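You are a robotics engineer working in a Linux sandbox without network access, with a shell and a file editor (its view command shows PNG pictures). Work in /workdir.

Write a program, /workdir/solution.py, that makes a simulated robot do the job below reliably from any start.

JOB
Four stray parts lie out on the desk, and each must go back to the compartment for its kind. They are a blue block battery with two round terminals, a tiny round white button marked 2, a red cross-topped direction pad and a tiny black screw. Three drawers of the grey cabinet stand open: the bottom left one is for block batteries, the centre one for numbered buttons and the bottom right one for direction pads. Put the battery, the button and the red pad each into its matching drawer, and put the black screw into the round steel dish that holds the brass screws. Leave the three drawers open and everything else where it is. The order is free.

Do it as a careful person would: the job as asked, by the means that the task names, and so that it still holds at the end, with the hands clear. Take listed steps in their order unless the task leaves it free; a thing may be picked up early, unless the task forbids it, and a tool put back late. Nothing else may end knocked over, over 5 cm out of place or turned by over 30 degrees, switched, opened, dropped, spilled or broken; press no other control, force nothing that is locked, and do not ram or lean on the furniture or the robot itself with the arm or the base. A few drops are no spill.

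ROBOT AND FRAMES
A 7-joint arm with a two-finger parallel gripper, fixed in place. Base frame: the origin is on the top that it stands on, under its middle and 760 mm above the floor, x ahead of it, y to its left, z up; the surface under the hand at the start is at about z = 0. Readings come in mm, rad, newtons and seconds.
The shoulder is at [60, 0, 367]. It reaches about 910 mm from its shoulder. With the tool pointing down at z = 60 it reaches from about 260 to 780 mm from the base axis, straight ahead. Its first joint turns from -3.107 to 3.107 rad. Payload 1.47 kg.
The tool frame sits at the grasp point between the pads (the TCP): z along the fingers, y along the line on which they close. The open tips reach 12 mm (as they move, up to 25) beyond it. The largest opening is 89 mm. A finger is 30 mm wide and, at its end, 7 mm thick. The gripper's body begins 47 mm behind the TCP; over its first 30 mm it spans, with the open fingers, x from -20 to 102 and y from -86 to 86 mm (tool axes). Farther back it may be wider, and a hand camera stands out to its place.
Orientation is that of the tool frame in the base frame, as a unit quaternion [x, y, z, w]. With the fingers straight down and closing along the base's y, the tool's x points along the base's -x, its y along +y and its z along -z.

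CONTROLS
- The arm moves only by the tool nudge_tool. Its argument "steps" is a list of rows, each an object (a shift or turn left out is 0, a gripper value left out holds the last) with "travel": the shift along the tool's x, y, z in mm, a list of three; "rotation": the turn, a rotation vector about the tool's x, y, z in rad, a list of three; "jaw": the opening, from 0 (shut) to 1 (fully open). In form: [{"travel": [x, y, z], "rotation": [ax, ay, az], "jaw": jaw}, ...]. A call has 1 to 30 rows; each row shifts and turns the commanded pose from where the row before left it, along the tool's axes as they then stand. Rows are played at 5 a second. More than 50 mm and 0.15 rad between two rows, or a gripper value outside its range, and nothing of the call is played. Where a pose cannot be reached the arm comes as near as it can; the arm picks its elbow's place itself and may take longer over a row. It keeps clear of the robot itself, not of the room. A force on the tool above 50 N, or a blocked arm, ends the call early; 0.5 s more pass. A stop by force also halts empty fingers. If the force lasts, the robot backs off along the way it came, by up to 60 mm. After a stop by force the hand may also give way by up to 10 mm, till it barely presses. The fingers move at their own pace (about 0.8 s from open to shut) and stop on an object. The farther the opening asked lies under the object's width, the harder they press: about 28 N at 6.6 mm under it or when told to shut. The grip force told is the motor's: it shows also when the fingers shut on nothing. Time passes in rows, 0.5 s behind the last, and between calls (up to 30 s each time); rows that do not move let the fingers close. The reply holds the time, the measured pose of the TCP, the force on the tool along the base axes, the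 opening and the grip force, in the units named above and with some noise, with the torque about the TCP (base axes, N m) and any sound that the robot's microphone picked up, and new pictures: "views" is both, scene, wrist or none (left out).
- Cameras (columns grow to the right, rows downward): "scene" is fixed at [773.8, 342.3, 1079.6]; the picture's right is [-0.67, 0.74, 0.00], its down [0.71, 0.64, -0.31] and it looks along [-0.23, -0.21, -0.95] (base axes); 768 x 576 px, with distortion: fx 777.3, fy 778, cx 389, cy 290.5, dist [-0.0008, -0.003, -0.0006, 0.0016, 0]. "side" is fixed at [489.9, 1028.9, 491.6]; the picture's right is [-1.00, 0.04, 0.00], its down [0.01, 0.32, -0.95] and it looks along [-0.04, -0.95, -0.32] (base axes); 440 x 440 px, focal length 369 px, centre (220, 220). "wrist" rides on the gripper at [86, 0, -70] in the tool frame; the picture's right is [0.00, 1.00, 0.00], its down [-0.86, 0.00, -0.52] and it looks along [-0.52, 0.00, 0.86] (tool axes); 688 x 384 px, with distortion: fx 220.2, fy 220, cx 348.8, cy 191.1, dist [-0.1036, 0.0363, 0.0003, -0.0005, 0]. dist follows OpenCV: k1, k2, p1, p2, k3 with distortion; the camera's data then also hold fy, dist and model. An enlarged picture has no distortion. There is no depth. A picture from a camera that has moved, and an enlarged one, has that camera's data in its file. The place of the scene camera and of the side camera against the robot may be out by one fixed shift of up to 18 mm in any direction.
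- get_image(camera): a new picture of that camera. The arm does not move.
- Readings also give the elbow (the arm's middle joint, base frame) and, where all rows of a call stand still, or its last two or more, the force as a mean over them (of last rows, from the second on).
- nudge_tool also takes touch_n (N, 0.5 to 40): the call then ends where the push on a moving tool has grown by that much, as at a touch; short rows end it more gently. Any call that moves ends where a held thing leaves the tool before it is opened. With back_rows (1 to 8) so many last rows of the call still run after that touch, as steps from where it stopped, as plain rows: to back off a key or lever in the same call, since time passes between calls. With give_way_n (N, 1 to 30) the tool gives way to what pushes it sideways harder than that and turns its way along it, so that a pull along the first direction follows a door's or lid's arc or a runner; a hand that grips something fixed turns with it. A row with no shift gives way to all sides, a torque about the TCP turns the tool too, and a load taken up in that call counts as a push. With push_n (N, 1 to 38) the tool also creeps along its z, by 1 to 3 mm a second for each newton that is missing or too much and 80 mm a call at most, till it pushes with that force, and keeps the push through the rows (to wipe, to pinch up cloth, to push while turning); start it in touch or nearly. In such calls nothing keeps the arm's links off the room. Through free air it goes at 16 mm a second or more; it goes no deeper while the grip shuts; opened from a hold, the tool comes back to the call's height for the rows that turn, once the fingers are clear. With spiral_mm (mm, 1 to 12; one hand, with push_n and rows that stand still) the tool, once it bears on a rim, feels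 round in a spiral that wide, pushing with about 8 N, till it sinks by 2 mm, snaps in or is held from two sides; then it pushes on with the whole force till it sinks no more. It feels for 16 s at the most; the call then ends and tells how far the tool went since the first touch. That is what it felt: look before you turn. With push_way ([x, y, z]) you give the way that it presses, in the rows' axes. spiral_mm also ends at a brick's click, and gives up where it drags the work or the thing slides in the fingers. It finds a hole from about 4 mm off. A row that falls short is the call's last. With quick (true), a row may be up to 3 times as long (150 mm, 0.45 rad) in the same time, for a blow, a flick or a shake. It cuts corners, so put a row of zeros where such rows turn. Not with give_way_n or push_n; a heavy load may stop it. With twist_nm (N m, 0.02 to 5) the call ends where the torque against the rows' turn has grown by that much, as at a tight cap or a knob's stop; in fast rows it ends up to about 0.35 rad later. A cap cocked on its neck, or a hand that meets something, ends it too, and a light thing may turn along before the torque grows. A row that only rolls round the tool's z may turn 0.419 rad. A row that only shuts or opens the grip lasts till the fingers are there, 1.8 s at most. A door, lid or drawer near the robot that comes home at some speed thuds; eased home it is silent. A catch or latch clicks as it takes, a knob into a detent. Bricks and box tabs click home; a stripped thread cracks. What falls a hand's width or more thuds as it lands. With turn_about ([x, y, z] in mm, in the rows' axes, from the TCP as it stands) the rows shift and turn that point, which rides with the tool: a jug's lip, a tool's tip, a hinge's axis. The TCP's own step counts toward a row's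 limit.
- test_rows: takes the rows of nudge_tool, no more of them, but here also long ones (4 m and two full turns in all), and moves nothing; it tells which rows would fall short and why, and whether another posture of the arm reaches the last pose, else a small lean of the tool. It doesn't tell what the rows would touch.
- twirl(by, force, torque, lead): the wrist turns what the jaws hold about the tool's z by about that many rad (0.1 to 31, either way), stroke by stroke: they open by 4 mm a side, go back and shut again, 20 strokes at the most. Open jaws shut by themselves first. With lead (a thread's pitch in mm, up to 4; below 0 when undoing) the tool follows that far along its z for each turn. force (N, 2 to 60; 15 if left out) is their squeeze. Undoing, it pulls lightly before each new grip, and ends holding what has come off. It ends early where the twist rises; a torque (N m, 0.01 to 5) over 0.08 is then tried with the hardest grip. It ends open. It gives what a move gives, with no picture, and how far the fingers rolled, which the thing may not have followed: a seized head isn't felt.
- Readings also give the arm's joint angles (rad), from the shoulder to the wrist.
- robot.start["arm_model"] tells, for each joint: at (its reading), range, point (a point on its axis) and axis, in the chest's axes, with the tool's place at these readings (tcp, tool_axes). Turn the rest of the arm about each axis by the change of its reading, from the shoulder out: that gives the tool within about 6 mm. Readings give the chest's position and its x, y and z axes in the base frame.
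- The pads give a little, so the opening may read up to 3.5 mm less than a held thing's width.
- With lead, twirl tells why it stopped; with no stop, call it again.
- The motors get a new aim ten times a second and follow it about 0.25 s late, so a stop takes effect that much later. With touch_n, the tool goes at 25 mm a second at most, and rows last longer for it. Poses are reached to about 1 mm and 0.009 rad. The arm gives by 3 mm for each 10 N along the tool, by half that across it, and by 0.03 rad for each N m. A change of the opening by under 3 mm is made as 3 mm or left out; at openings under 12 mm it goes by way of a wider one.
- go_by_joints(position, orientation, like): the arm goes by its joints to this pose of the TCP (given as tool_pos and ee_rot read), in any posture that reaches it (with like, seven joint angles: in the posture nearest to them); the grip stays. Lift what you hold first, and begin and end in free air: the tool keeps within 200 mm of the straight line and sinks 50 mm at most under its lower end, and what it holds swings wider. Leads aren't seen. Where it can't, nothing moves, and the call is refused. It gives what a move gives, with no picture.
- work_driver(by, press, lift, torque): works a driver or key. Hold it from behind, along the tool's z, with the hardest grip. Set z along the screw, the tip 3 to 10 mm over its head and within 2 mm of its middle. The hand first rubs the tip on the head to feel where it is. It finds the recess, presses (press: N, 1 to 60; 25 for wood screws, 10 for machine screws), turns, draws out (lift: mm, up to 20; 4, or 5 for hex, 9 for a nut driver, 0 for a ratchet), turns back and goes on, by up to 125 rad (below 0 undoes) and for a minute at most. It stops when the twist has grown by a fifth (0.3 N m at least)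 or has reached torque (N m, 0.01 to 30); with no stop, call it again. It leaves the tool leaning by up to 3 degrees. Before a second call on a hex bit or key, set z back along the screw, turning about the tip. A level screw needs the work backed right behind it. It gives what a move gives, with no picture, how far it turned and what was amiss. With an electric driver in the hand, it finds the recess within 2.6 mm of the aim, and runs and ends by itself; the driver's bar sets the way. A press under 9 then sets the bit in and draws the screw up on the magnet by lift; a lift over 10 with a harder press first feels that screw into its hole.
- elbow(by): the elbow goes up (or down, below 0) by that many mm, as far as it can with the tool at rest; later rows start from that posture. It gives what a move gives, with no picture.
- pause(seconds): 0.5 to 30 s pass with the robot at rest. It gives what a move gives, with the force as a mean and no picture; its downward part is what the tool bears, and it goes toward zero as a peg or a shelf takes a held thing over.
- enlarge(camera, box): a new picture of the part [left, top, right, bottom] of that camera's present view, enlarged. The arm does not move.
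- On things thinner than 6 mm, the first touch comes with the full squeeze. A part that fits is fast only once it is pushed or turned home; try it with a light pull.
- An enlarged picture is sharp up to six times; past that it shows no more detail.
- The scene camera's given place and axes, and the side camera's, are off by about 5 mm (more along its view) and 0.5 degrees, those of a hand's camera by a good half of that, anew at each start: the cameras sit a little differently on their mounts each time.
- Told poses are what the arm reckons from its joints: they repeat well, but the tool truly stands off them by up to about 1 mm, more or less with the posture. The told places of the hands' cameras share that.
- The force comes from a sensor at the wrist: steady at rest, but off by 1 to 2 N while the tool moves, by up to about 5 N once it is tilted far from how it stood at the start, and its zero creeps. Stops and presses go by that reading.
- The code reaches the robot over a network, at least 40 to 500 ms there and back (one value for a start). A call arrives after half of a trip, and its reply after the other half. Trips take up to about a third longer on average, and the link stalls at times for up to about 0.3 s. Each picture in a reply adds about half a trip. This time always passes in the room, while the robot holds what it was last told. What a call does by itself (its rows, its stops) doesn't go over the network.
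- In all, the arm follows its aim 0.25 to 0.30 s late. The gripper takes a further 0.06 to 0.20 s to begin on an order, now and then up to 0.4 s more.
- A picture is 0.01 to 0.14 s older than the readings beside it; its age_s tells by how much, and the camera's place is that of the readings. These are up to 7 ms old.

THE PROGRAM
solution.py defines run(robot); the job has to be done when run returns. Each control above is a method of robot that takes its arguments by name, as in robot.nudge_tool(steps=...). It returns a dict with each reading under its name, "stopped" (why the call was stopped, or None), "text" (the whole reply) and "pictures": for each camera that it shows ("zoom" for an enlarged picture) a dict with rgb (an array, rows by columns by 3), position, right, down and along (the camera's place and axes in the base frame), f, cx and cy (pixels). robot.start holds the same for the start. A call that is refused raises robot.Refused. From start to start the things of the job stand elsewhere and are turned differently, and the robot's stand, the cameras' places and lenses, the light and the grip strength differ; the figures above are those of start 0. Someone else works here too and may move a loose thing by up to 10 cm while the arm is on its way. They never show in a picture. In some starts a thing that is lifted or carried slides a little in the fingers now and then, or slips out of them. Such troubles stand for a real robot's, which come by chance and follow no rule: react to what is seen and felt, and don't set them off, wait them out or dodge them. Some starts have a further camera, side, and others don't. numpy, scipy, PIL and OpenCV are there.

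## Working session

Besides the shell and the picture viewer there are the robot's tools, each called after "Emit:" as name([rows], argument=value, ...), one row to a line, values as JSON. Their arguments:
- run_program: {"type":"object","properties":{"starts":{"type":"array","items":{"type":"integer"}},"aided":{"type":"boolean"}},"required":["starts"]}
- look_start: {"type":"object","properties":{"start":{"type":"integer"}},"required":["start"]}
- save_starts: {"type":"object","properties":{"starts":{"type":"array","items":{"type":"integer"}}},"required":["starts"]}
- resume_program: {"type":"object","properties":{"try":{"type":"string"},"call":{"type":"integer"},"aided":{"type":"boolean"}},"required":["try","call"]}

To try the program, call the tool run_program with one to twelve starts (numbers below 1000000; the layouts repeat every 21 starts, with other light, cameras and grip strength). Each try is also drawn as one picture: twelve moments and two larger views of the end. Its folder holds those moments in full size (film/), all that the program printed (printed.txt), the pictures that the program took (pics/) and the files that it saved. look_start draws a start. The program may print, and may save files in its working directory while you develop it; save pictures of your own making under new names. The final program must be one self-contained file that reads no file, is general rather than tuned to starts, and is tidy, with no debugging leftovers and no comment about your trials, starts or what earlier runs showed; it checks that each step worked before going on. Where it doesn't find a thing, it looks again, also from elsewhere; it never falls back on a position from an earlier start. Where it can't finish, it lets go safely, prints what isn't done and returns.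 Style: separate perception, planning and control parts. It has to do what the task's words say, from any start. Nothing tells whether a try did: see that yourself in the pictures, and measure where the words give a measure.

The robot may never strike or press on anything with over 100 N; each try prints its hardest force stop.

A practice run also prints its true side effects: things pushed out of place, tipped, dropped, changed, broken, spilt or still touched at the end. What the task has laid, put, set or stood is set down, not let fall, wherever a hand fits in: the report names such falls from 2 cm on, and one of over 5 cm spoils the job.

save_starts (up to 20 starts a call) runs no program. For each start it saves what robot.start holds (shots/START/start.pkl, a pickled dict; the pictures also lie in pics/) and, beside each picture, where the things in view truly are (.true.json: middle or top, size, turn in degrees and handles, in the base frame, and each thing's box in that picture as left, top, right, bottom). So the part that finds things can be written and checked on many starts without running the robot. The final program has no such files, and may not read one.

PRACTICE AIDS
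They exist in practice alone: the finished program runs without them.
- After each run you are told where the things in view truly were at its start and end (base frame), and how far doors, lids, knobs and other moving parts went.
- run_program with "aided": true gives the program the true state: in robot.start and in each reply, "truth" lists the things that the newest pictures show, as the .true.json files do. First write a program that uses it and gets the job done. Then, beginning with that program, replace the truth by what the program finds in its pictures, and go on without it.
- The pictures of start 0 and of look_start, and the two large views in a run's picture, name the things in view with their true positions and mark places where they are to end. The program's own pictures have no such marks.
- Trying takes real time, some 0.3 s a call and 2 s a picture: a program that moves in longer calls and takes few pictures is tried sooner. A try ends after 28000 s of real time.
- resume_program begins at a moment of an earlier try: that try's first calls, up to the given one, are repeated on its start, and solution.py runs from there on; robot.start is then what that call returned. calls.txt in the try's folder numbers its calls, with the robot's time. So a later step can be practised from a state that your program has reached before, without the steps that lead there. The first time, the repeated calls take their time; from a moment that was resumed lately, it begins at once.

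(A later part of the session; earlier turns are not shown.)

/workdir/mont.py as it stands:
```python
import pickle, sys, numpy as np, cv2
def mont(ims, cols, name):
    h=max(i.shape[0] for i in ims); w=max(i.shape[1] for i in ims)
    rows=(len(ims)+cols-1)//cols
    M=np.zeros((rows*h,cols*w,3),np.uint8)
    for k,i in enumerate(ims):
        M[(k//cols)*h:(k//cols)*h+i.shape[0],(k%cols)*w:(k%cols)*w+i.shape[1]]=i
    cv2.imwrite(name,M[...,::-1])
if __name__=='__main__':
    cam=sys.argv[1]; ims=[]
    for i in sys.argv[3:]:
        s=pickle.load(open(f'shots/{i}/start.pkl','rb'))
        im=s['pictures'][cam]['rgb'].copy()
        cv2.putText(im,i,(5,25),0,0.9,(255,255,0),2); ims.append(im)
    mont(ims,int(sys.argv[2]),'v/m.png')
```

View /workdir/v/m1.png

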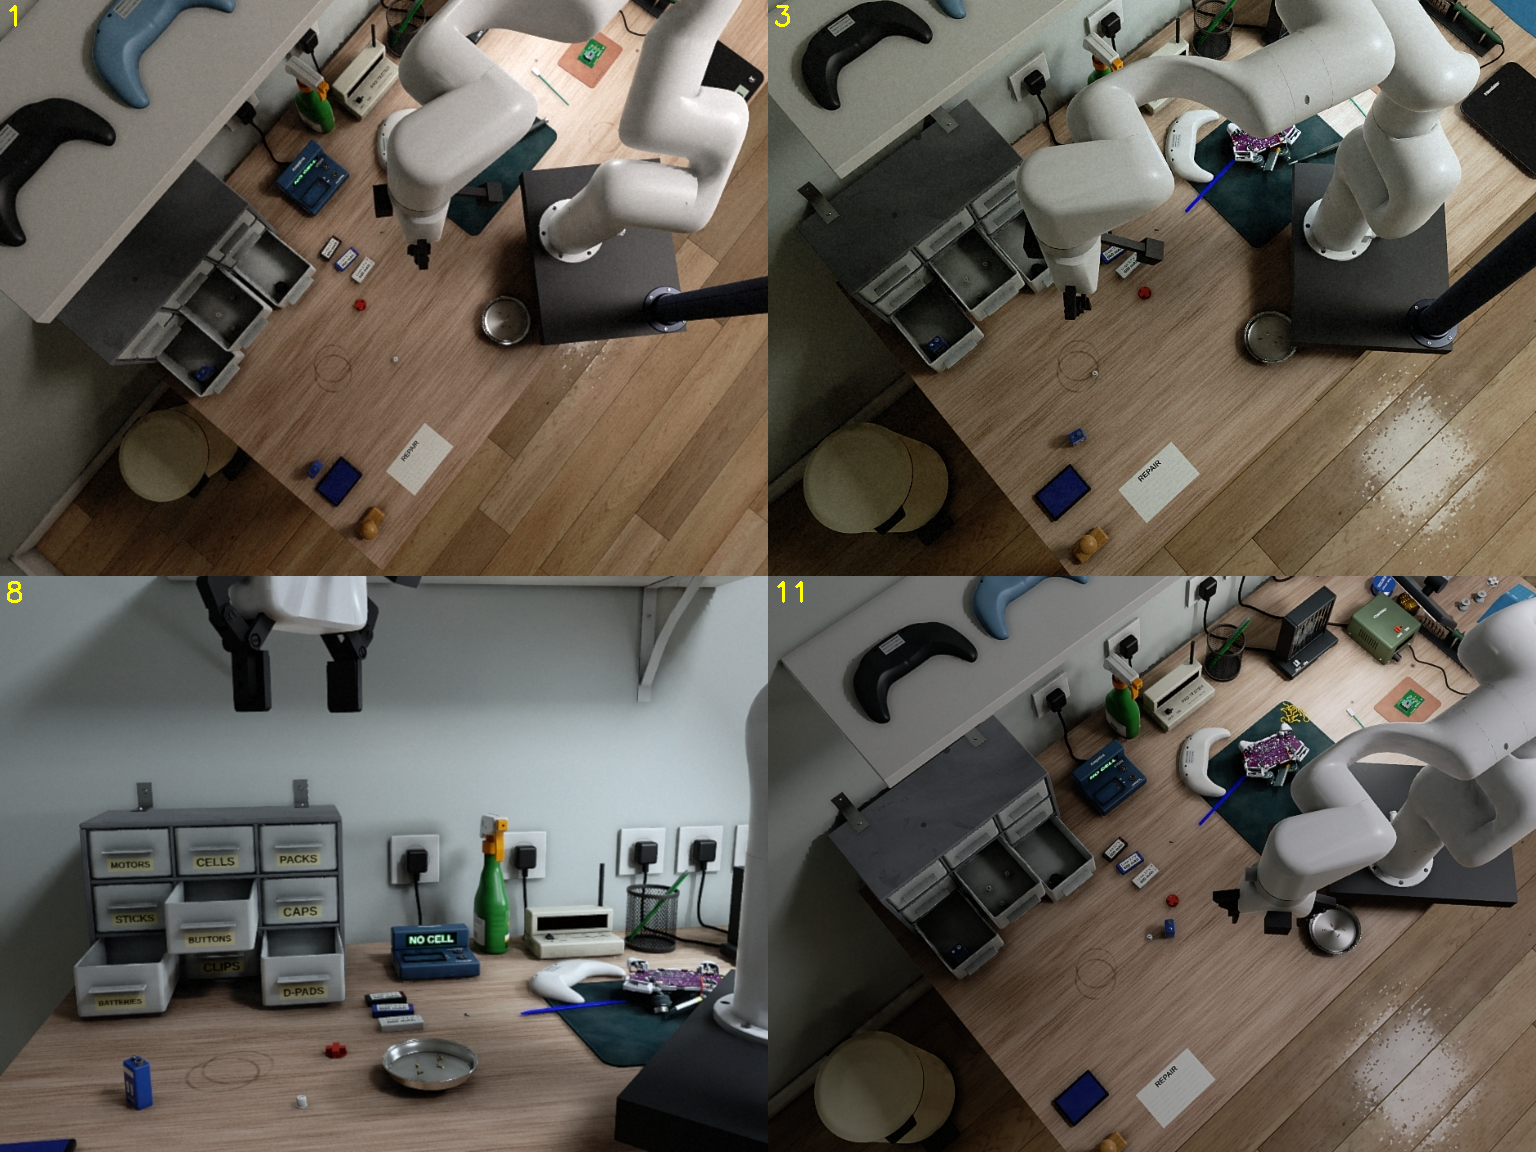

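View /workdir/v/m2.png

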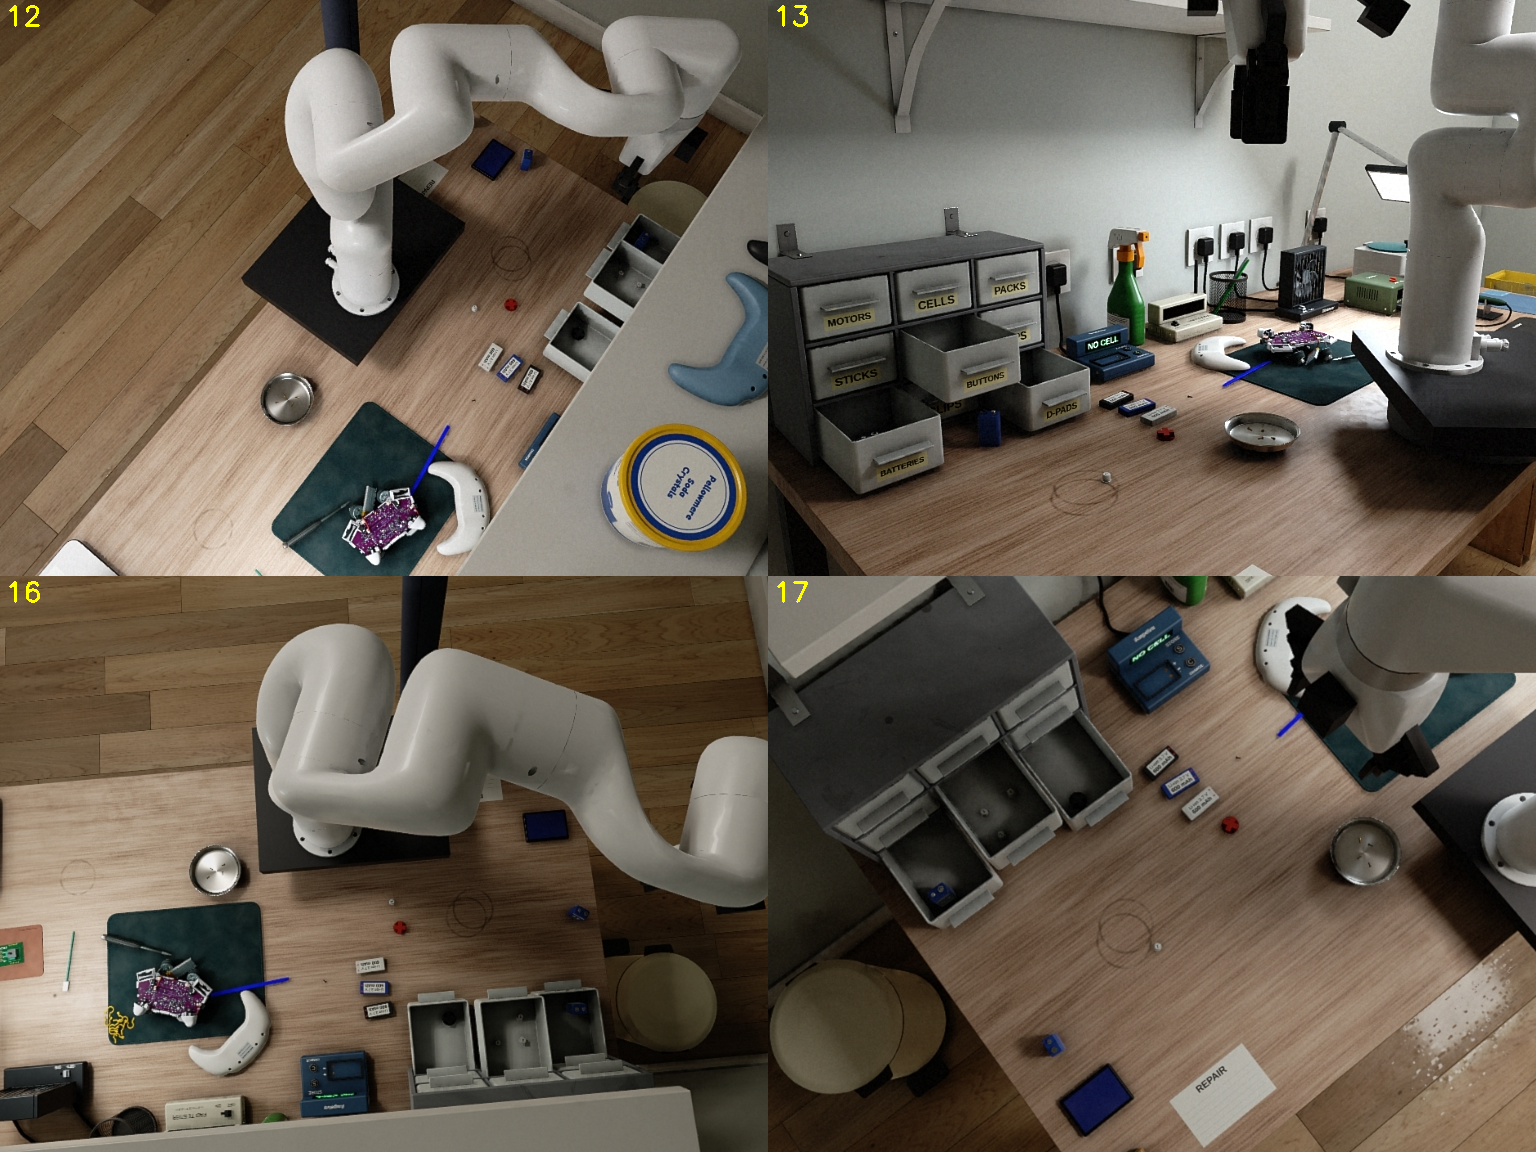

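```bash
cd /workdir; cat > truth.py <<'E'
import pickle, json, numpy as np, glob
def things(i):
    out=[]
    for f in glob.glob(f'shots/{i}/pics/*.true.json'):
        out+=json.load(open(f))['things']
    return out
def layout(L):
    th=[]
    for i in (L,L+21,L+42):
        th+=things(i)
    d={}
    for t in th:
        p=t.get('centre',t.get('top'))
        if t['name']=='block battery' and p[2]>30: continue
        if t['name']=='face button' and p[2]>30: continue
        d.setdefault(t['name'],t)
    for n,off in (('middle middle',0),('bottom left',116),('bottom right',-116)):
        t=d.get(n+' spares cabinet drawer inside')
        if t:
            a=np.radians(t['yaw']-90); u=np.array([np.cos(a),np.sin(a)]); v=np.array([u[1],-u[0]])
            o=np.array(t['top'][:2])-off*v
            return d,o,u,v
    return d,None,None,None
if __name__=='__main__':
    for L in range(21):
        d,o,u,v=layout(L)
        if o is None: print(L,None); continue
        f=lambda p: (int((np.array(p[:2])-o)@u),int((np.array(p[:2])-o)@v))
        print(L,'o',o.round(),'u',u.round(2),'base',f([0,0]),*[(n[-6:],f(d[n]['centre']),int(d[n]['yaw']-np.degrees(np.arctan2(u[1],u[0])))%180) for n in ('block battery','face button','red direction pad','screw dish') if n in d])
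    al={}
    for L in range(21):
        d,o,u,v=layout(L)
        if o is None: continue
        for n,t in d.items():
            p=t.get('centre',t.get('top'))
            al.setdefault(n,[]).append((int((np.array(p[:2])-o)@u),int((np.array(p[:2])-o)@v),p[2],t.get('size')))
    for n,l in al.items():
        a=np.array([x[:2] for x in l]); print(n,len(l),a.min(0),a.max(0),l[0][2],l[0][3])
E
python3 truth.py
```

```text
0 o [782. 116.] u [-0.71  0.71] base (470, -634) ('attery', (349, 49), 56) ('button', (251, -212), 106) ('on pad', (118, -151), 19) ('w dish', (430, -328), 170)
1 o [747.  80.] u [-0.71  0.71] base (471, -584) ('attery', (337, 142), 92) ('button', (323, -130), 99) ('on pad', (193, -171), 54) ('w dish', (449, -339), 22)
2 o [712. 116.] u [-0.71  0.71] base (421, -585) ('attery', (255, -32), 78) ('button', (318, -150), 75) ('on pad', (222, -125), 17) ('w dish', (285, -268), 47)
3 o [712. 116.] u [-0.71  0.71] base (421, -585) ('attery', (337, 52), 79) ('button', (266, -45), 105) ('on pad', (210, -219), 176) ('w dish', (436, -333), 92)
4 o [747. 151.] u [-0.71  0.71] base (421, -634) ('attery', (210, 159), 159) ('button', (288, -86), 86) ('on pad', (131, -156), 1) ('w dish', (482, -352), 70)
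5 o [782. 116.] u [-0.71  0.71] base (470, -634) ('attery', (222, 86), 165) ('button', (205, -40), 18) ('on pad', (144, -118), 15) ('w dish', (453, -257), 26)
6 o [782. 116.] u [-0.71  0.71] base (470, -634) ('attery', (263, -38), 96) ('button', (333, -119), 18) ('on pad', (195, -168), 85) ('w dish', (289, -220), 12)
7 o [712. 116.] u [-0.71  0.71] base (421, -585) ('attery', (183, 131), 26) ('button', (278, -190), 104) ('on pad', (189, -115), 135) ('w dish', (400, -293), 144)
8 o [747.  80.] u [-0.71  0.71] base (471, -584) ('attery', (292, 52), 36) ('button', (321, -108), 34) ('on pad', (210, -148), 174) ('w dish', (287, -242), 176)
9 o [747.  80.] u [-0.71  0.71] base (471, -584) ('attery', (296, 37), 31) ('button', (322, -90), 59) ('on pad', (186, -147), 0) ('w dish', (280, -280), 88)
10 o [712. 116.] u [-0.71  0.71] base (421, -585) ('attery', (202, 96), 27) ('button', (335, -85), 44) ('on pad', (205, -165), 50) ('w dish', (419, -183), 84)
11 o [ 151. -747.] u [0.71 0.71] base (421, -634) ('attery', (266, -193), 145) ('button', (249, -156), 164) ('on pad', (223, -240), 31) ('w dish', (478, -430), 89)
12 o [471. 285.] u [-1. -0.] base (471, -284) ('attery', (330, 166), 115) ('button', (232, -167), 62) ('on pad', (178, -117), 39) ('w dish', (410, -534), 91)
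13 o [712.  45.] u [-0.71  0.71] base (471, -535) ('attery', (52, -14), 46) ('button', (232, -65), 35) ('on pad', (198, -200), 53) ('w dish', (302, -278), 42)
14 o [747.  80.] u [-0.71  0.71] base (471, -584) ('attery', (79, -33), 58) ('button', (318, -198), 71) ('on pad', (212, -145), 27) ('w dish', (444, -361), 117)
15 o [747.  80.] u [-0.71  0.71] base (471, -584) ('attery', (316, -131), 147) ('button', (357, -135), 146) ('on pad', (184, -146), 156) ('w dish', (299, -334), 172)
16 o [472. 285.] u [-1. -0.] base (472, -284) ('attery', (213, 170), 55) ('button', (269, -180), 22) ('on pad', (218, -169), 170) ('w dish', (358, -517), 165)
17 o [ 585. -472.] u [0. 1.] base (471, -585) ('attery', (299, 135), 175) ('button', (278, -57), 83) ('on pad', (201, -249), 27) ('w dish', (352, -373), 20)
18 o [712.  45.] u [-0.71  0.71] base (471, -535) ('attery', (-3, -36), 151) ('button', (232, -68), 1) ('on pad', (189, -166), 84) ('w dish', (404, -207), 169)
19 o [712.  45.] u [-0.71  0.71] base (471, -535) ('attery', (321, 77), 156) ('button', (348, -171), 88) ('on pad', (176, -164), 123) ('w dish', (349, -287), 113)
20 o [747. 151.] u [-0.71  0.71] base (421, -634) ('attery', (333, -53), 136) ('button', (270, -231), 129) ('on pad', (210, -178), 88) ('w dish', (364, -379), 53)
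block battery 21 [  -3 -193] [349 170] 24.0 [26.0, 18.0, 48.0]
bottom left spares cabinet drawer inside 19 [  0 115] [  0 116] 12.0 [102.0, 145.0]
face button 21 [ 205 -231] [357 -40] 5.0 [12.0, 12.0, 10.0]
middle middle spares cabinet drawer inside 19 [0 0] [0 0] 89.0 [102.0, 145.0]
red direction pad 21 [ 118 -249] [ 223 -115] 4.0 [25.0, 25.0, 8.0]
bottom right spares cabinet drawer inside 20 [   0 -116] [   0 -115] 12.0 [102.0, 145.0]
screw dish 21 [ 280 -534] [ 482 -183] 12.0 [100.0, 98.0, 24.0]
repair card 10 [491  -4] [491  -4] 0.0 [127.0, 76.0, 0.0]
rubber stamp 5 [491 154] [492 155] 39.0 [62.0, 32.0, 78.0]
open ink pad 5 [391 134] [391 135] 6.0 [85.0, 60.0, 11.0]
isopropyl alcohol spray trigger 13 [-103 -428] [-102 -427] 180.0 None
blue spare shell 9 [-106 -245] [-104 -244] 620.0 [164.0, 103.0, 19.0]
left trigger 5 [  79 -570] [  81 -569] 40.0 None
opened game controller 4 [ 130 -606] [ 130 -605] 32.0 [147.0, 80.0, 25.0]
right trigger 2 [ 107 -661] [ 108 -661] 40.0 None
pad tester plug 6 [-217 -505] [-216 -504] 140.0 [36.0, 40.0, 43.0]
controller rear shell 5 [  37 -497] [  38 -496] 12.0 [164.0, 103.0, 19.0]
silver-faced rumble motor 3 [ 160 -566] [ 160 -566] 12.0 [24.0, 24.0, 20.0]
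isopropyl alcohol spray 6 [-133 -427] [-133 -427] 112.0 [99.0, 52.0, 225.0]
white cell pack 9 [ 149 -233] [ 150 -232] 5.0 [54.0, 24.0, 10.0]
blue cell pack 6 [ 108 -229] [ 108 -228] 5.0 [54.0, 24.0, 10.0]
black cell pack 6 [  66 -225] [  66 -224] 5.0 [54.0, 24.0, 10.0]
blue pry tool 7 [ 129 -464] [ 130 -464] 4.0 [150.0, 7.0, 3.0]
top right spares cabinet drawer 8 [-118 -116] [-118 -115] 184.0 None
soda crystals tub 8 [-106 -455] [-106 -454] 664.0 [110.0, 110.0, 107.0]
charge key 8 [ -24 -351] [ -24 -350] 27.0 None
cell charger plug 3 [-216 -315] [-216 -315] 140.0 [36.0, 40.0, 43.0]
store key 3 [ -51 -351] [ -50 -350] 27.0 None
cell charger 2 [ -53 -315] [ -53 -315] 29.0 [120.0, 100.0, 58.0]
black spare shell 5 [-106  -55] [-104  -54] 620.0 [164.0, 103.0, 19.0]
middle middle spares cabinet drawer 4 [1 0] [2 0] 107.0 None
left bumper button 1 [  81 -580] [  81 -580] 23.0 None
red battery lead 1 [ 158 -622] [ 158 -622] 34.0 None
wireless mouse box 3 [-106 -665] [-106 -664] 705.0 [160.0, 55.0, 190.0]
pad tester switch 1 [ -89 -509] [ -89 -509] 31.0 None
lid 2 [-106 -455] [-106 -454] 716.0 [118.0, 118.0, 10.0]
top middle spares cabinet drawer 3 [-119    0] [-118    0] 184.0 None
top left spares cabinet drawer 2 [-119  115] [-118  115] 184.0 None
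middle left spares cabinet drawer 2 [-119  115] [-118  115] 107.0 None
bottom left spares cabinet drawer 1 [  0 116] [  0 116] 30.0 None
middle right spares cabinet drawer 2 [-118 -116] [-118 -115] 107.0 None
```

```bash
cd /workdir; python3 - <<'E'
import pickle, cv2, numpy as np
from mont import mont
ims=[]
for i,c,b in ((18,'scene',None),(14,'scene',None)):
    s=pickle.load(open(f'shots/{i}/start.pkl','rb')); ims.append(s['pictures'][c]['rgb'])
for i in (18,13):
    s=pickle.load(open(f'shots/{i}/start.pkl','rb')); ims.append(cv2.resize(s['pictures']['side']['rgb'],(576,576),interpolation=cv2.INTER_CUBIC))
mont(ims,2,'v/m.png')
E
```

```text
(no output)
```

View /workdir/v/m.png

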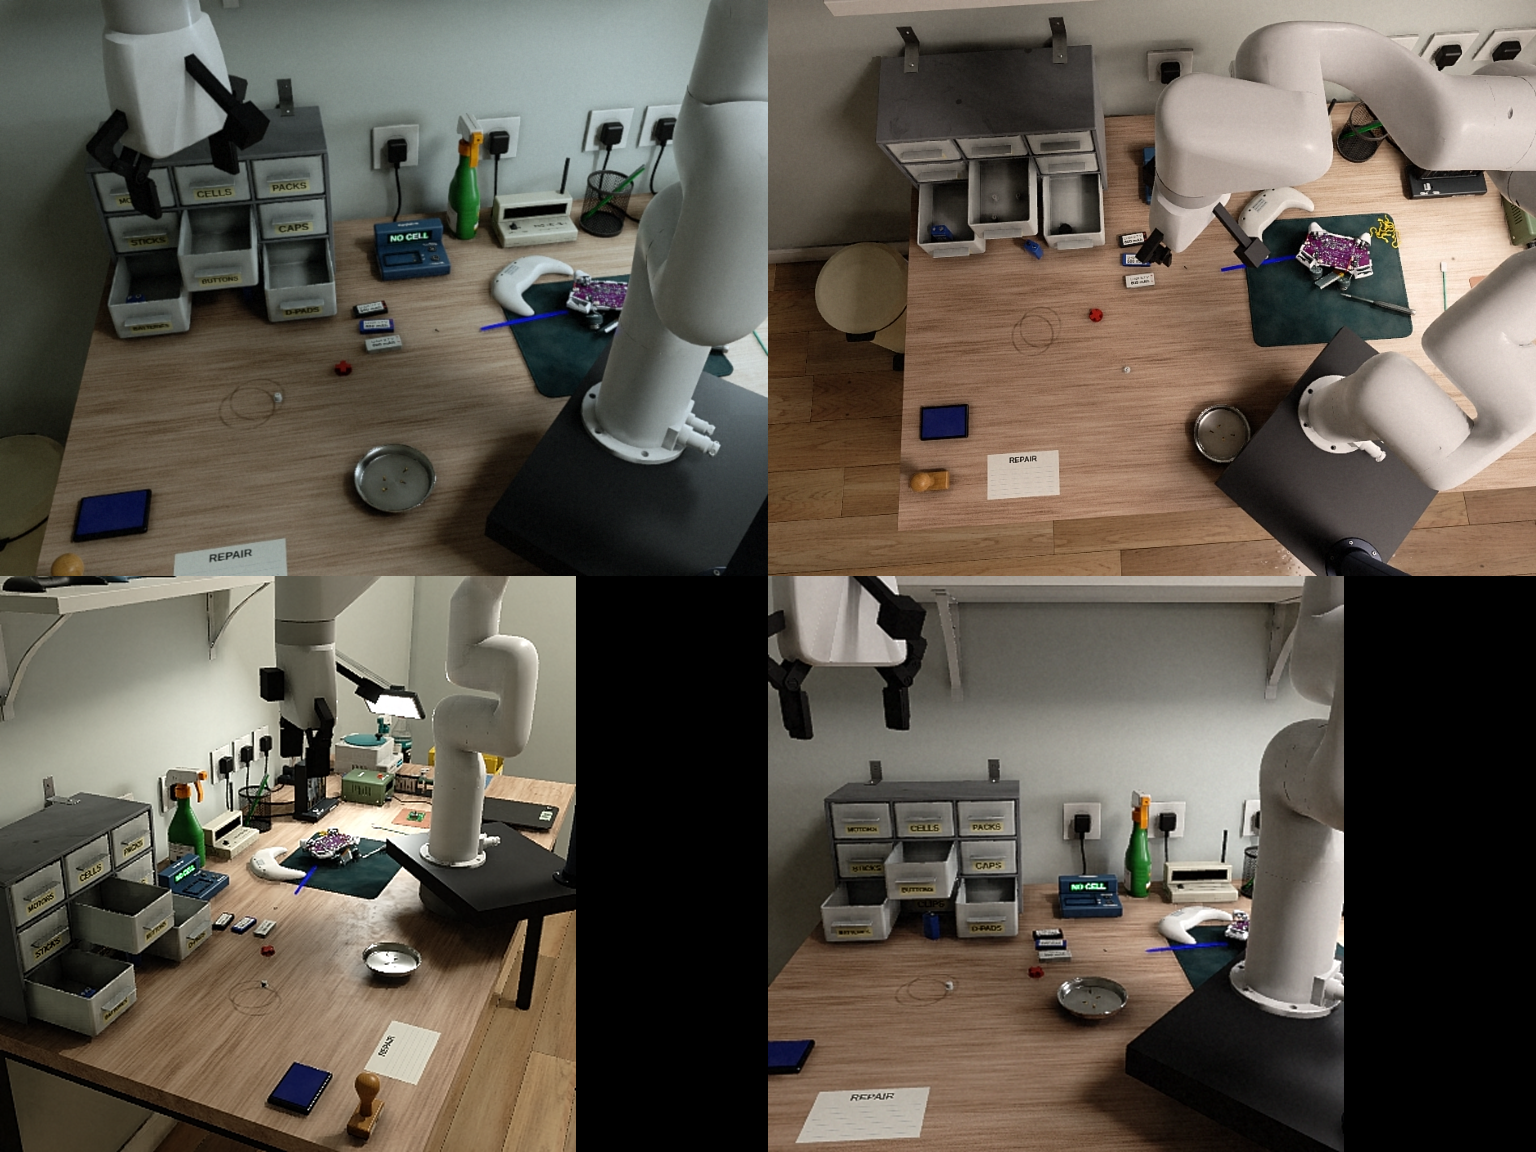

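```bash
cd /workdir; cat > base.py <<'E'
import numpy as np, cv2, pickle, time
from scipy.spatial.transform import Rotation as Rot
def pose(r): return np.array(r['tool_pos'],float), Rot.from_quat(r['ee_rot']).as_matrix()
def rows_to(p0,R0,p1,R1,jaw=None,step=45,turn=0.14):
    rv=Rot.from_matrix(R0.T@R1).as_rotvec()
    n=max(1,int(np.ceil(max(np.linalg.norm(p1-p0)/step,np.linalg.norm(rv)/turn))))
    rows=[];R=R0
    for k in range(n):
        row={'travel':(R.T@(p1-p0)/n).tolist(),'rotation':(rv/n).tolist()}
        if jaw is not None: row['jaw']=jaw
        rows.append(row); R=R@Rot.from_rotvec(rv/n).as_matrix()
    return rows
def down(az,tilt=0):
    x=np.array([np.cos(az),np.sin(az),0]); z=np.array([0,0,-1.]); y=np.cross(z,x)
    return np.c_[x,y,z]@Rot.from_rotvec([0,tilt,0]).as_matrix()
class Arm:
    def __init__(s,robot): s.r=robot; s.last=robot.start
    def go(s,p,R,jaw=None,**k):
        rows=rows_to(*pose(s.last),np.array(p,float),R,jaw)
        while rows:
            s.last=s.r.nudge_tool(steps=rows[:30],**(k if len(rows)<=30 else {})); rows=rows[30:]
            if s.last['stopped']: print('stopped',s.last['stopped']); break
        print('go',np.round(p,1),'->',s.last['tool_pos'],s.last['clock'],s.last['force'],s.last['width'],s.last['joint angles'])
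        return s.last
def proj(c,P):
    d=np.atleast_2d(P)-c['position']; z=d@c['along']; x=d@c['right']/z; y=d@c['down']/z
    if 'dist' in c and c['dist'] is not None:
        k1,k2,p1,p2,k3=c['dist']; r=x*x+y*y; g=1+k1*r+k2*r*r+k3*r**3
        x,y=x*g+2*p1*x*y+p2*(r+2*x*x), y*g+p1*(r+2*y*y)+2*p2*x*y
    return np.c_[c['cx']+c['f']*x,c['cy']+c.get('fy',c['f'])*y]
E
cat base.py > solution.py; cat >> solution.py <<'E'
def run(robot):
    a=Arm(robot); S={}
    def zoom(name,cam,box):
        r=robot.enlarge(camera=cam,box=[int(b) for b in box]); z=r['pictures']['zoom']; S[name]=r
        print(name,box,z['rgb'].shape,{k:v for k,v in z.items() if k!='rgb'},r.get('clock'))
        return r
    print([ (t['name'],t.get('centre')) for t in robot.start['truth']])
    o=np.array([782,116,0.]);u=np.array([-.7071,.7071,0]);v=np.array([.7071,.7071,0])
    W=lambda a,b,c:o+a*u+b*v+[0,0,c]
    az=np.radians(135)
    r=a.go(W(150,-350,120),down(az),views='both');S['a']=r
    print(r['text']); print(r.keys())
    print([t for t in r['truth'] if 'screw' in t['name']])
    c=r['pictures']['wrist']
    q=proj(c,W(105,-345,0))[0]
    r=zoom('screw','wrist',[q[0]-57,q[1]-32,q[0]+57,q[1]+32]); print(r['text']);print([t for t in r['truth'] if 'screw' in t['name']])
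    r=zoom('full','wrist',[0,0,688,384])
    r=zoom('half','wrist',[170,90,514,282])
    r=zoom('sq','wrist',[250,90,450,290])
    r=a.go(W(200,0,220),down(az),views='wrist');S['b']=r
    r=zoom('cab','wrist',[170,90,514,282])
    for k,(azz,j) in enumerate(((180,1),(90,1),(90,0.3),(90,0))):
        r=a.go([490,450,350],down(np.radians(azz)),j,views='wrist');S['w%d'%k]=r
        q=proj(robot.start['pictures']['side'],[490,450,480])[0]
        zoom('g%d'%k,'side',[q[0]-110,max(0,q[1]-110),q[0]+110,max(0,q[1]-110)+220])
    pickle.dump(S,open('S.pkl','wb'))
E
```

```text
(no output)
```

Emit:
run_program(starts=[0], aided=true)

```text
start 0: the program ran to its end; ended at 18 s after 15 calls; force stops 0; side effects: none; picture: runs/003_start0/film.png
truly, at the start (base frame, mm): block battery middle [570.0, 398.0, 24.0], turned 11.0 degrees; bottom left spares cabinet drawer inside top [864.0, 198.0, 12.0], turned -135.0 degrees; face button middle [454.0, 144.0, 5.0], turned 61.0 degrees; middle middle spares cabinet drawer inside top [782.0, 116.0, 89.0], turned -135.0 degrees; red direction pad middle [591.0, 93.0, 4.0], turned -26.0 degrees; bottom right spares cabinet drawer inside top [700.0, 34.0, 12.0], turned -135.0 degrees; screw dish middle [245.0, 188.0, 12.0], turned 125.0 degrees; repair card middle [431.0, 460.0, 0.0], turned -135.0 degrees; rubber stamp middle [544.0, 573.0, 39.0], turned -135.0 degrees; open ink pad middle [601.0, 488.0, 6.0], turned -135.0 degrees
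truly, at the end (base frame, mm): block battery middle [570.0, 398.0, 24.0], turned 11.0 degrees; bottom left spares cabinet drawer inside top [864.0, 198.0, 12.0], turned -135.0 degrees; face button middle [454.0, 144.0, 5.0], turned 61.0 degrees; middle middle spares cabinet drawer inside top [782.0, 116.0, 89.0], turned -135.0 degrees; red direction pad middle [591.0, 93.0, 4.0], turned -26.0 degrees; bottom right spares cabinet drawer inside top [700.0, 34.0, 12.0], turned -135.0 degrees; screw dish middle [245.0, 188.0, 12.0], turned 125.0 degrees; rubber stamp middle [544.0, 573.0, 39.0], turned -135.0 degrees; repair card middle [431.0, 460.0, 0.0], turned -135.0 degrees; open ink pad middle [601.0, 488.0, 6.0], turned -135.0 degrees
truly, parts that move: charge key slides from 0 (shut) to 2 (open) mm: -0 at the start, -0 to -0 on the way, -0 at the end; store key slides from 0 (shut) to 2 (open) mm: -0 at the start, -0 to -0 on the way, -0 at the end; middle middle spares cabinet drawer slides from 0 (shut) to 125 (open) mm: 120 at the start, 120 to 120 on the way, 120 at the end; bottom right spares cabinet drawer slides from 0 (shut) to 125 (open) mm: 120 at the start, 120 to 120 on the way, 120 at the end; bottom left spares cabinet drawer slides from 0 (shut) to 125 (open) mm: 120 at the start, 120 to 120 on the way, 120 at the end
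 'cy': 201.6, 'age_s': 0.032} None
sq [250, 90, 450, 290] (382, 688, 3) {'position': array([365.3,  35.8, 190.1]), 'right': array([0.7068, 0.7074, 0.0022]), 'down': array([ 0.6051, -0.6062,  0.5162]), 'along': array([ 0.3665, -0.3635, -0.8565]), 'f': 403.6, 'cx': 341.4, 'cy': 193.4, 'age_s': 0.02} None
go [640.6 257.4 220. ] -> [640.7, 257.7, 220.1] 7.3 [0.0, -0.2, 0.1] 88.7 [0.529, 0.672, -0.148, 1.408, 0.098, 1.072, -1.991]
cab [170, 90, 514, 282] (382, 688, 3) {'position': array([577.4, 320.1, 290.2]), 'right': array([7.068e-01, 7.075e-01, 2.000e-04]), 'down': array([ 0.6032, -0.6027,  0.5225]), 'along': array([ 0.3698, -0.3692, -0.8526]), 'f': 409.4, 'cx': 357.7, 'cy': 201.6, 'age_s': 0.019} None
go [490 450 350] -> [489.0, 449.6, 350.5] 10.1 [0.1, 0.0, 0.1] 88.7 [0.773, 0.534, 0.054, 1.248, -0.031, 1.36, -2.314]
g0 [np.float64(94.92127749228337), 0, np.float64(314.92127749228337), 220] (440, 440, 3) {'position': array([ 489.9, 1028.9,  491.6]), 'right': array([-0.9992,  0.0388,  0.    ]), 'down': array([ 0.0123,  0.3163, -0.9486]), 'along': array([-0.0368, -0.9479, -0.3166]), 'f': 738.4, 'cx': 252.0, 'cy': 440.0, 'age_s': 0.025} None
go [490 450 350] -> [490.7, 450.7, 350.9] 13.7 [0.0, 0.0, 0.2] 88.7 [0.944, 0.548, -0.202, 1.232, 0.108, 1.37, -0.817]
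g1 [np.float64(94.92127749228337), 0, np.float64(314.92127749228337), 220] (440, 440, 3) {'position': array([ 489.9, 1028.9,  491.6]), 'right': array([-0.9992,  0.0388,  0.    ]), 'down': array([ 0.0123,  0.3163, -0.9486]), 'along': array([-0.0368, -0.9479, -0.3166]), 'f': 738.4, 'cx': 252.0, 'cy': 440.0, 'age_s': 0.046} None
go [490 450 350] -> [489.8, 449.7, 349.3] 15.6 [-0.2, 0.1, 0.0] 26.5 [0.946, 0.543, -0.202, 1.244, 0.106, 1.363, -0.82]
g2 [np.float64(94.92127749228337), 0, np.float64(314.92127749228337), 220] (440, 440, 3) {'position': array([ 489.9, 1028.9,  491.6]), 'right': array([-0.9992,  0.0388,  0.    ]), 'down': array([ 0.0123,  0.3163, -0.9486]), 'along': array([-0.0368, -0.9479, -0.3166]), 'f': 738.4, 'cx': 252.0, 'cy': 440.0, 'age_s': 0.025} None
go [490 450 350] -> [489.7, 449.8, 350.5] 17.6 [-0.3, 0.0, -0.1] 0.0 [0.944, 0.543, -0.201, 1.243, 0.106, 1.365, -0.82]
g3 [np.float64(94.92127749228337), 0, np.float64(314.92127749228337), 220] (440, 440, 3) {'position': array([ 489.9, 1028.9,  491.6]), 'right': array([-0.9992,  0.0388,  0.    ]), 'down': array([ 0.0123,  0.3163, -0.9486]), 'along': array([-0.0368, -0.9479, -0.3166]), 'f': 738.4, 'cx': 252.0, 'cy': 440.0, 'age_s': 0.037} None
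```

```bash
cd /workdir; ls runs/003_start0 runs/003_start0/pics | head -70 | tr '\n' ' '; cut -c1-700 runs/003_start0/printed.txt | head -32; python3 - <<'E'
import pickle, cv2, numpy as np
from mont import mont
S=pickle.load(open('runs/003_start0/S.pkl','rb'))
mont([S['a']['pictures']['wrist']['rgb'],S['screw']['pictures']['zoom']['rgb'],S['b']['pictures']['wrist']['rgb'],S['cab']['pictures']['zoom']['rgb'],S['w2']['pictures']['wrist']['rgb'],S['w3']['pictures']['wrist']['rgb']],2,'v/m.png')
mont([S['g%d'%k]['pictures']['zoom']['rgb'] for k in range(4)],4,'v/m2.png')
E
```

```text
runs/003_start0: S.pkl calls.txt film film.png pics printed.txt solution.py  runs/003_start0/pics: 000_scene.json 000_scene.png 000_side.json 000_side.png 000_wrist.json 000_wrist.png 001_scene.json 001_scene.png 001_wrist.json 001_wrist.png 002_zoom.json 002_zoom.png 003_zoom.json 003_zoom.png 004_zoom.json 004_zoom.png 005_zoom.json 005_zoom.png 006_wrist.json 006_wrist.png 007_zoom.json 007_zoom.png 008_wrist.json 008_wrist.png 010_zoom.json 010_zoom.png 011_wrist.json 011_wrist.png 012_zoom.json 012_zoom.png 013_wrist.json 013_wrist.png 015_zoom.json 015_zoom.png 016_wrist.json 016_wrist.png 017_zoom.json 017_zoom.png [('block battery', [570.0, 398.0, 24.0]), ('bottom left spares cabinet drawer inside', None), ('face button', [454.0, 144.0, 5.0]), ('middle middle spares cabinet drawer inside', None), ('red direction pad', [591.0, 93.0, 4.0]), ('bottom right spares cabinet drawer inside', None), ('screw dish', [245.0, 188.0, 12.0]), ('repair card', [431.0, 460.0, 0.0]), ('rubber stamp', [544.0, 573.0, 39.0]), ('open ink pad', [601.0, 488.0, 6.0])]
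go [428.4 -25.4 120. ] -> [427.4, -26.2, 118.9] 3.2 [-0.2, -0.1, 0.0] 88.7 [0.265, 0.131, -0.319, 2.616, 0.11, 0.405, -2.51]
clock: 3.2
tool_pos: [427.4, -26.2, 118.9]
ee_rot: [0.383, 0.924, 0.001, -0.002]
force: [-0.2, -0.1, 0.0]
torque: [0.01, -0.03, 0.01]
width: 88.7
gripper_force: 0.2
joint angles: [0.265, 0.131, -0.319, 2.616, 0.11, 0.405, -2.51]
elbow: [149.1, 6.9, 651.0]
joints allow a turn about the tool's z of: [6.283, -0.524]
chest position: [0.1, -0.1, 367.0]
chest axes: [[1.0, 0.0, 0.0], [0.0, 1.0, 0.0], [0.0, 0.0, 1.0]]
dict_keys(['stopped', 'text', 'clock', 'tool_pos', 'ee_rot', 'force', 'torque', 'width', 'gripper_force', 'joint angles', 'elbow', "joints allow a turn about the tool's z of", 'chest position', 'chest axes', 'truth', 'pictures'])
[{'name': 'screw dish', 'centre': [245.0, 188.0, 12.0], 'size': [100.0, 98.0, 24.0], 'yaw': 125.0, 'tilt': 0, 'foot_top_z': [0.0, 24.0]}]
screw [np.float64(297.9232062413165), np.float64(174.08464729138), np.float64(411.9232062413165), np.float64(238.08464729138)] (382, 688, 3) {'position': array([365.3,  35.8, 190.1]), 'right': array([0.7069, 0.7073, 0.0023]), 'down': array([ 0.6049, -0.6062,  0.5163]), 'along': array([ 0.3666, -0.3636, -0.8564]), 'f': 1298.4, 'cx': 312.5, 'cy': 101.6, 'age_s': 0.017} None
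5.90 times; it has an f, cx and cy of its own
[{'name': 'small screw', 'centre': [463.0, -21.0, 2.0], 'size': [4.0, 4.0, 7.0], 'yaw': -135.0, 'tilt': 81, 'foot_top_z': [-1.0, 4.0]}, {'name': 'screw dish', 'centre': [245.0, 188.0, 12.0], 'size': [100.0, 98.0, 24.0], 'yaw': 125.0, 'tilt': 0, 'foot_top_z': [0.0, 24.0]}]
full [0, 0, 688, 384] (382, 688, 3) {'position': array([365.3,  35.8, 190.1]), 'right': array([0.7068, 0.7074, 0.0023]), 'down': array([ 0.605 , -0.6062,  0.5162]), 'along': array([ 0.3666, -0.3635, -0.8564]), 'f': 205.3, 'cx': 346.5, 'cy': 190.2, 'age_s': 0.024} None
half [170, 90, 514, 282] (382, 688, 3) {'position': array([365.2,  35.8, 190.1]), 'right': array([0.7069, 0.7074, 0.0022]), 'down': array([ 0.6051, -0.6062,  0.5162]), 'along': array([ 0.3665, -0.3635, -0.8565]), 'f': 409.4, 'cx': 357.7, 'cy': 201.6, 'age_s': 0.032} None
sq [250, 90, 450, 290] (382, 688, 3) {'position': array([365.3,  35.8, 190.1]), 'right': array([0.7068, 0.7074, 0.0022]), 'down': array([ 0.6051, -0.6062,  0.5162]), 'along': array([ 0.3665, -0.3635, -0.8565]), 'f': 403.6, 'cx': 341.4, 'cy': 193.4, 'age_s': 0.02} None
go [640.6 257.4 220. ] -> [640.7, 257.7, 220.1] 7.3 [0.0, -0.2, 0.1] 88.7 [0.529, 0.672, -0.148, 1.408, 0.098, 1.072, -1.991]
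cab [170, 90, 514, 282] (382, 688, 3) {'position': array([577.4, 320.1, 290.2]), 'right': array([7.068e-01, 7.075e-01, 2.000e-04]), 'down': array([ 0.6032, -0.6027,  0.5225]), 'along': array([ 0.3698, -0.3692, -0.8526]), 'f': 409.4, 'cx': 357.7, 'cy': 201.6, 'age_s': 0.019} None
go [490 450 350] -> [489.0, 449.6, 350.5] 10.1 [0.1, 0.0, 0.1] 88.7 [0.773, 0.534, 0.054, 1.248, -0.031, 1.36, -2.314]
g0 [np.float64(94.92127749228337), 0, np.float64(314.92127749228337), 220] (440, 440, 3) {'position': array([ 489.9, 1028.9,  491.6]), 'right': array([-0.9992,  0.0388,  0.    ]), 'down': array([ 0.0123,  0.3163, -0.9486]), 'along': array([-0.0368, -0.9479, -0.3166]), 'f': 738.4, 'cx': 252.0, 'cy': 440.0, 'age_s': 0.025} None
go [490 450 350] -> [490.7, 450.7, 350.9] 13.7 [0.0, 0.0, 0.2] 88.7 [0.944, 0.548, -0.202, 1.232, 0.108, 1.37, -0.817]
g1 [np.float64(94.92127749228337), 0, np.float64(314.92127749228337), 220] (440, 440, 3) {'position': array([ 489.9, 1028.9,  491.6]), 'right': array([-0.9992,  0.0388,  0.    ]), 'down': array([ 0.0123,  0.3163, -0.9486]), 'along': array([-0.0368, -0.9479, -0.3166]), 'f': 738.4, 'cx': 252.0, 'cy': 440.0, 'age_s': 0.046} None
go [490 450 350] -> [489.8, 449.7, 349.3] 15.6 [-0.2, 0.1, 0.0] 26.5 [0.946, 0.543, -0.202, 1.244, 0.106, 1.363, -0.82]
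g2 [np.float64(94.92127749228337), 0, np.float64(314.92127749228337), 220] (440, 440, 3) {'position': array([ 489.9, 1028.9,  491.6]), 'right': array([-0.9992,  0.0388,  0.    ]), 'down': array([ 0.0123,  0.3163, -0.9486]), 'along': array([-0.0368, -0.9479, -0.3166]), 'f': 738.4, 'cx': 252.0, 'cy': 440.0, 'age_s': 0.025} None
go [490 450 350] -> [489.7, 449.8, 350.5] 17.6 [-0.3, 0.0, -0.1] 0.0 [0.944, 0.543, -0.201, 1.243, 0.106, 1.365, -0.82]
g3 [np.float64(94.92127749228337), 0, np.float64(314.92127749228337), 220] (440, 440, 3) {'position': array([ 489.9, 1028.9,  491.6]), 'right': array([-0.9992,  0.0388,  0.    ]), 'down': array([ 0.0123,  0.3163, -0.9486]), 'along': array([-0.0368, -0.9479, -0.3166]), 'f': 738.4, 'cx': 252.0, 'cy': 440.0, 'age_s': 0.037} None
```

View /workdir/v/m.png

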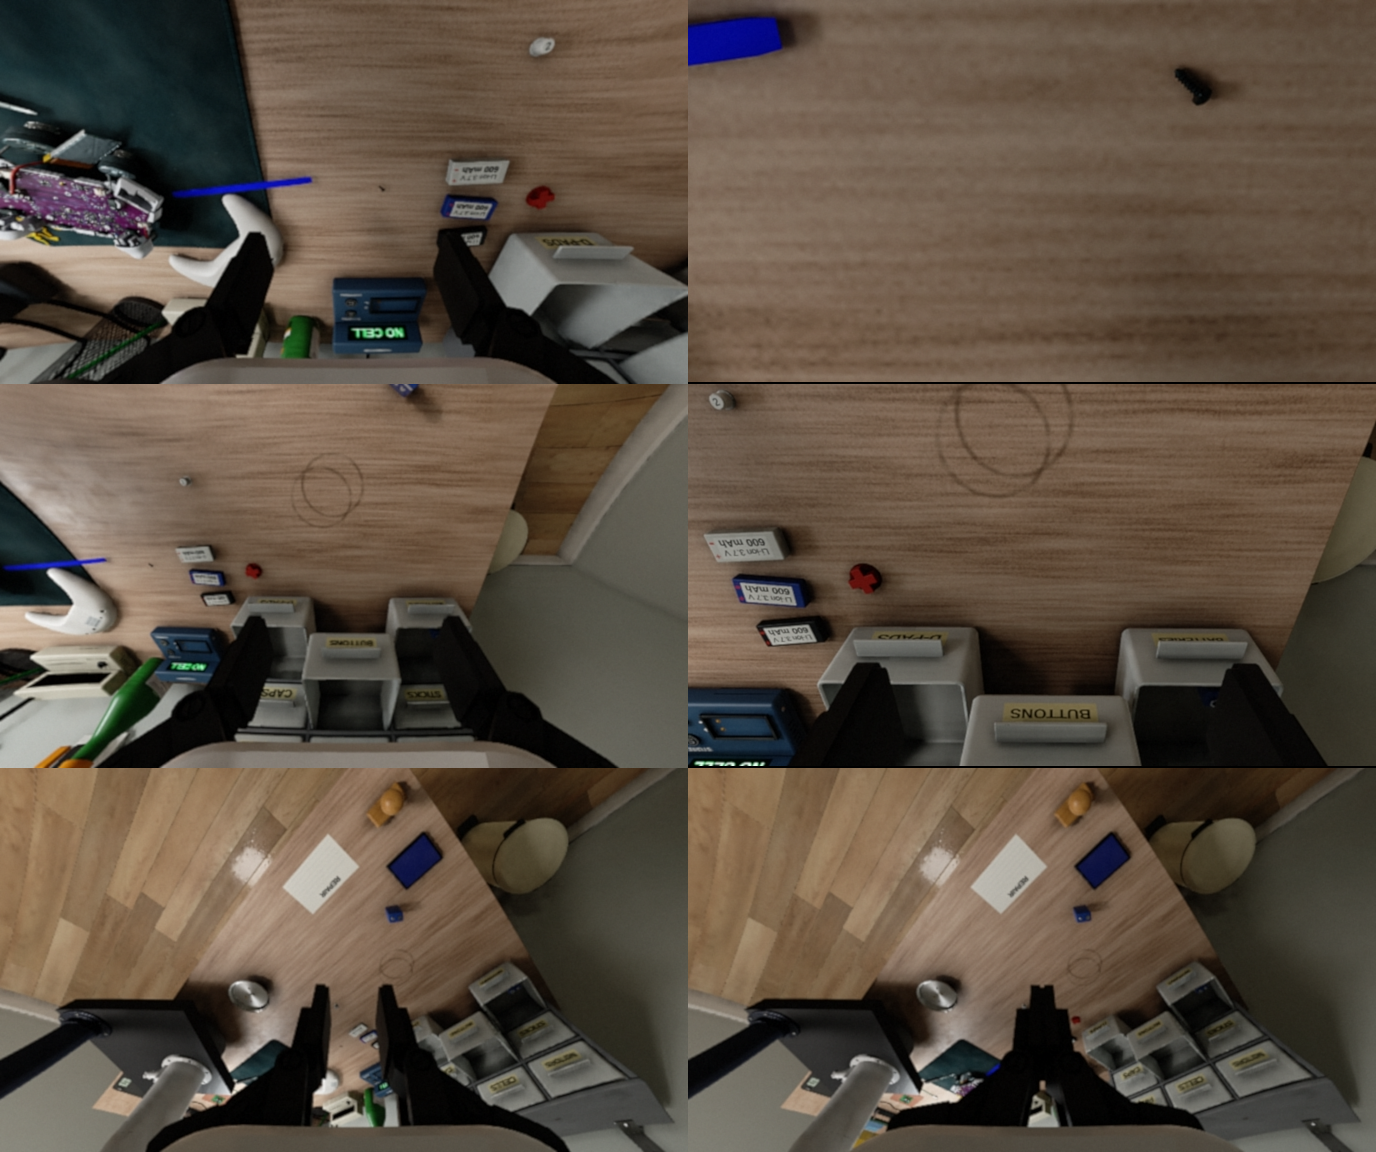

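View /workdir/v/m2.png

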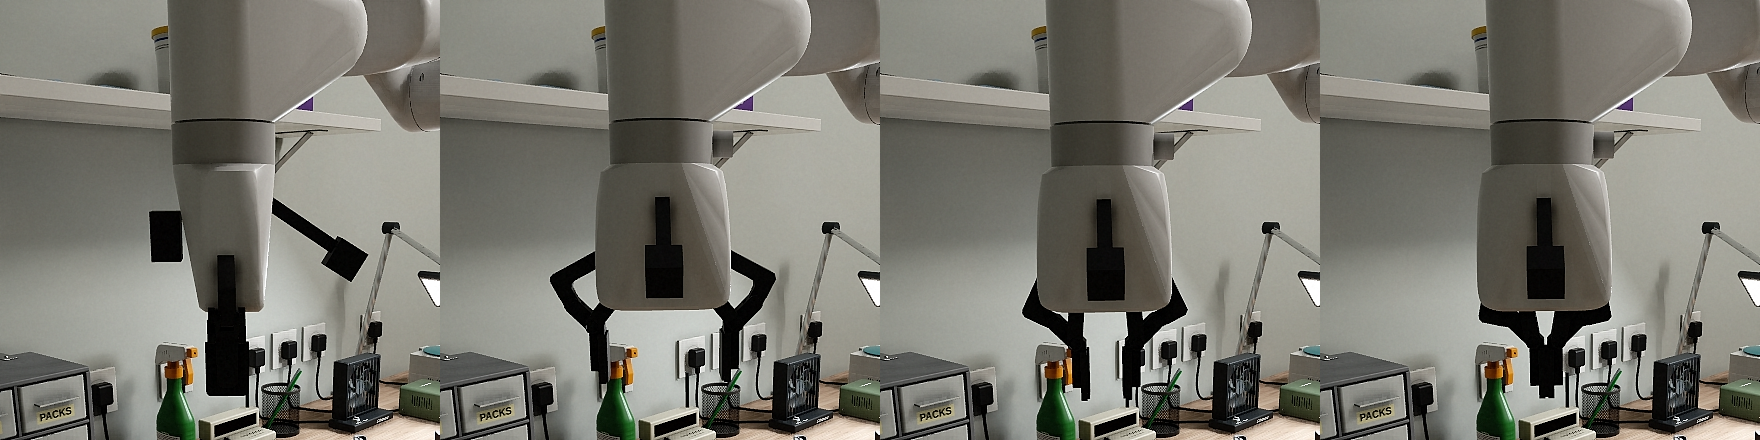

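```bash
cd /workdir; cat base.py > solution.py; cat >> solution.py <<'E'
def run(robot):
    a=Arm(robot); S={}
    def zoom(name,P,k,cam='wrist'):
        c=a.last['pictures'][cam] if cam=='wrist' else robot.start['pictures'][cam]
        H,Wd=c['rgb'].shape[:2]
        q=proj(c,P)[0]; w=Wd/k;h=H/k
        l=np.clip(q[0]-w/2,0,Wd-w);t=np.clip(q[1]-h/2,0,H-h)
        r=robot.enlarge(camera=cam,box=[int(l),int(t),int(l+w),int(t+h)]); r['pose']=pose(a.last); r['w']=a.last['width']; S[name]=r
    o=np.array([782,116,0.]);u=np.array([-.7071,.7071,0]);v=np.array([.7071,.7071,0])
    W=lambda a,b,c:o+a*u+b*v+[0,0,c]
    az=np.radians(135)
    for k,(azz,j) in enumerate(((180,0.3),(90,0.3),(90,0.6))):
        r=a.go([490,450,330],down(np.radians(azz)),j,views='wrist');S['w%d'%k]=r
        zoom('g%d'%k,[490,450,400],3.2,'side')
    r=a.go(W(330,50,130),down(az),1,views='wrist'); zoom('bat',W(349,49,24),3.5)
    zoom('fing',np.array(r['tool_pos'])+[0,0,-5],2.2)
    r=a.go(W(200,-190,130),down(az),1,views='wrist'); zoom('but',W(251,-212,5),6); zoom('pad',W(118,-151,4),6)
    r=a.go(W(330,-260,200),down(np.radians(90)),1,views='wrist'); zoom('dish',W(430,-328,12),2.5);zoom('plate',[100,0,100],1.0)
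    r=a.go(W(200,-100,250),down(az),1)
    r=a.go(W(150,0,170),down(az,-0.6),1,views='wrist');S['f']=r; zoom('front',W(50,0,80),1.6)
    r=a.go(W(150,0,250),down(az),1)
    r=a.go(W(100,0,250),down(np.radians(-45),0.5),1,views='wrist');S['t']=r
    zoom('top',W(20,0,80),1.3);zoom('topL',W(20,116,30),3.5);zoom('topM',W(20,0,100),2.5);zoom('topR',W(20,-116,30),3.5)
    pickle.dump(S,open('S.pkl','wb'))
E
python3 - <<'E'
from base import *
print(down(0,0.5).round(2))
E
```

```text
[[ 0.88  0.    0.48]
 [ 0.   -1.    0.  ]
 [ 0.48  0.   -0.88]]
```

```bash
cd /workdir; sed -i 's/    r=a.go(W(150,0,250),down(az),1)/    r=a.go(W(180,0,250),down(np.radians(45)),1)/' solution.py
```

```text
(no output)
```

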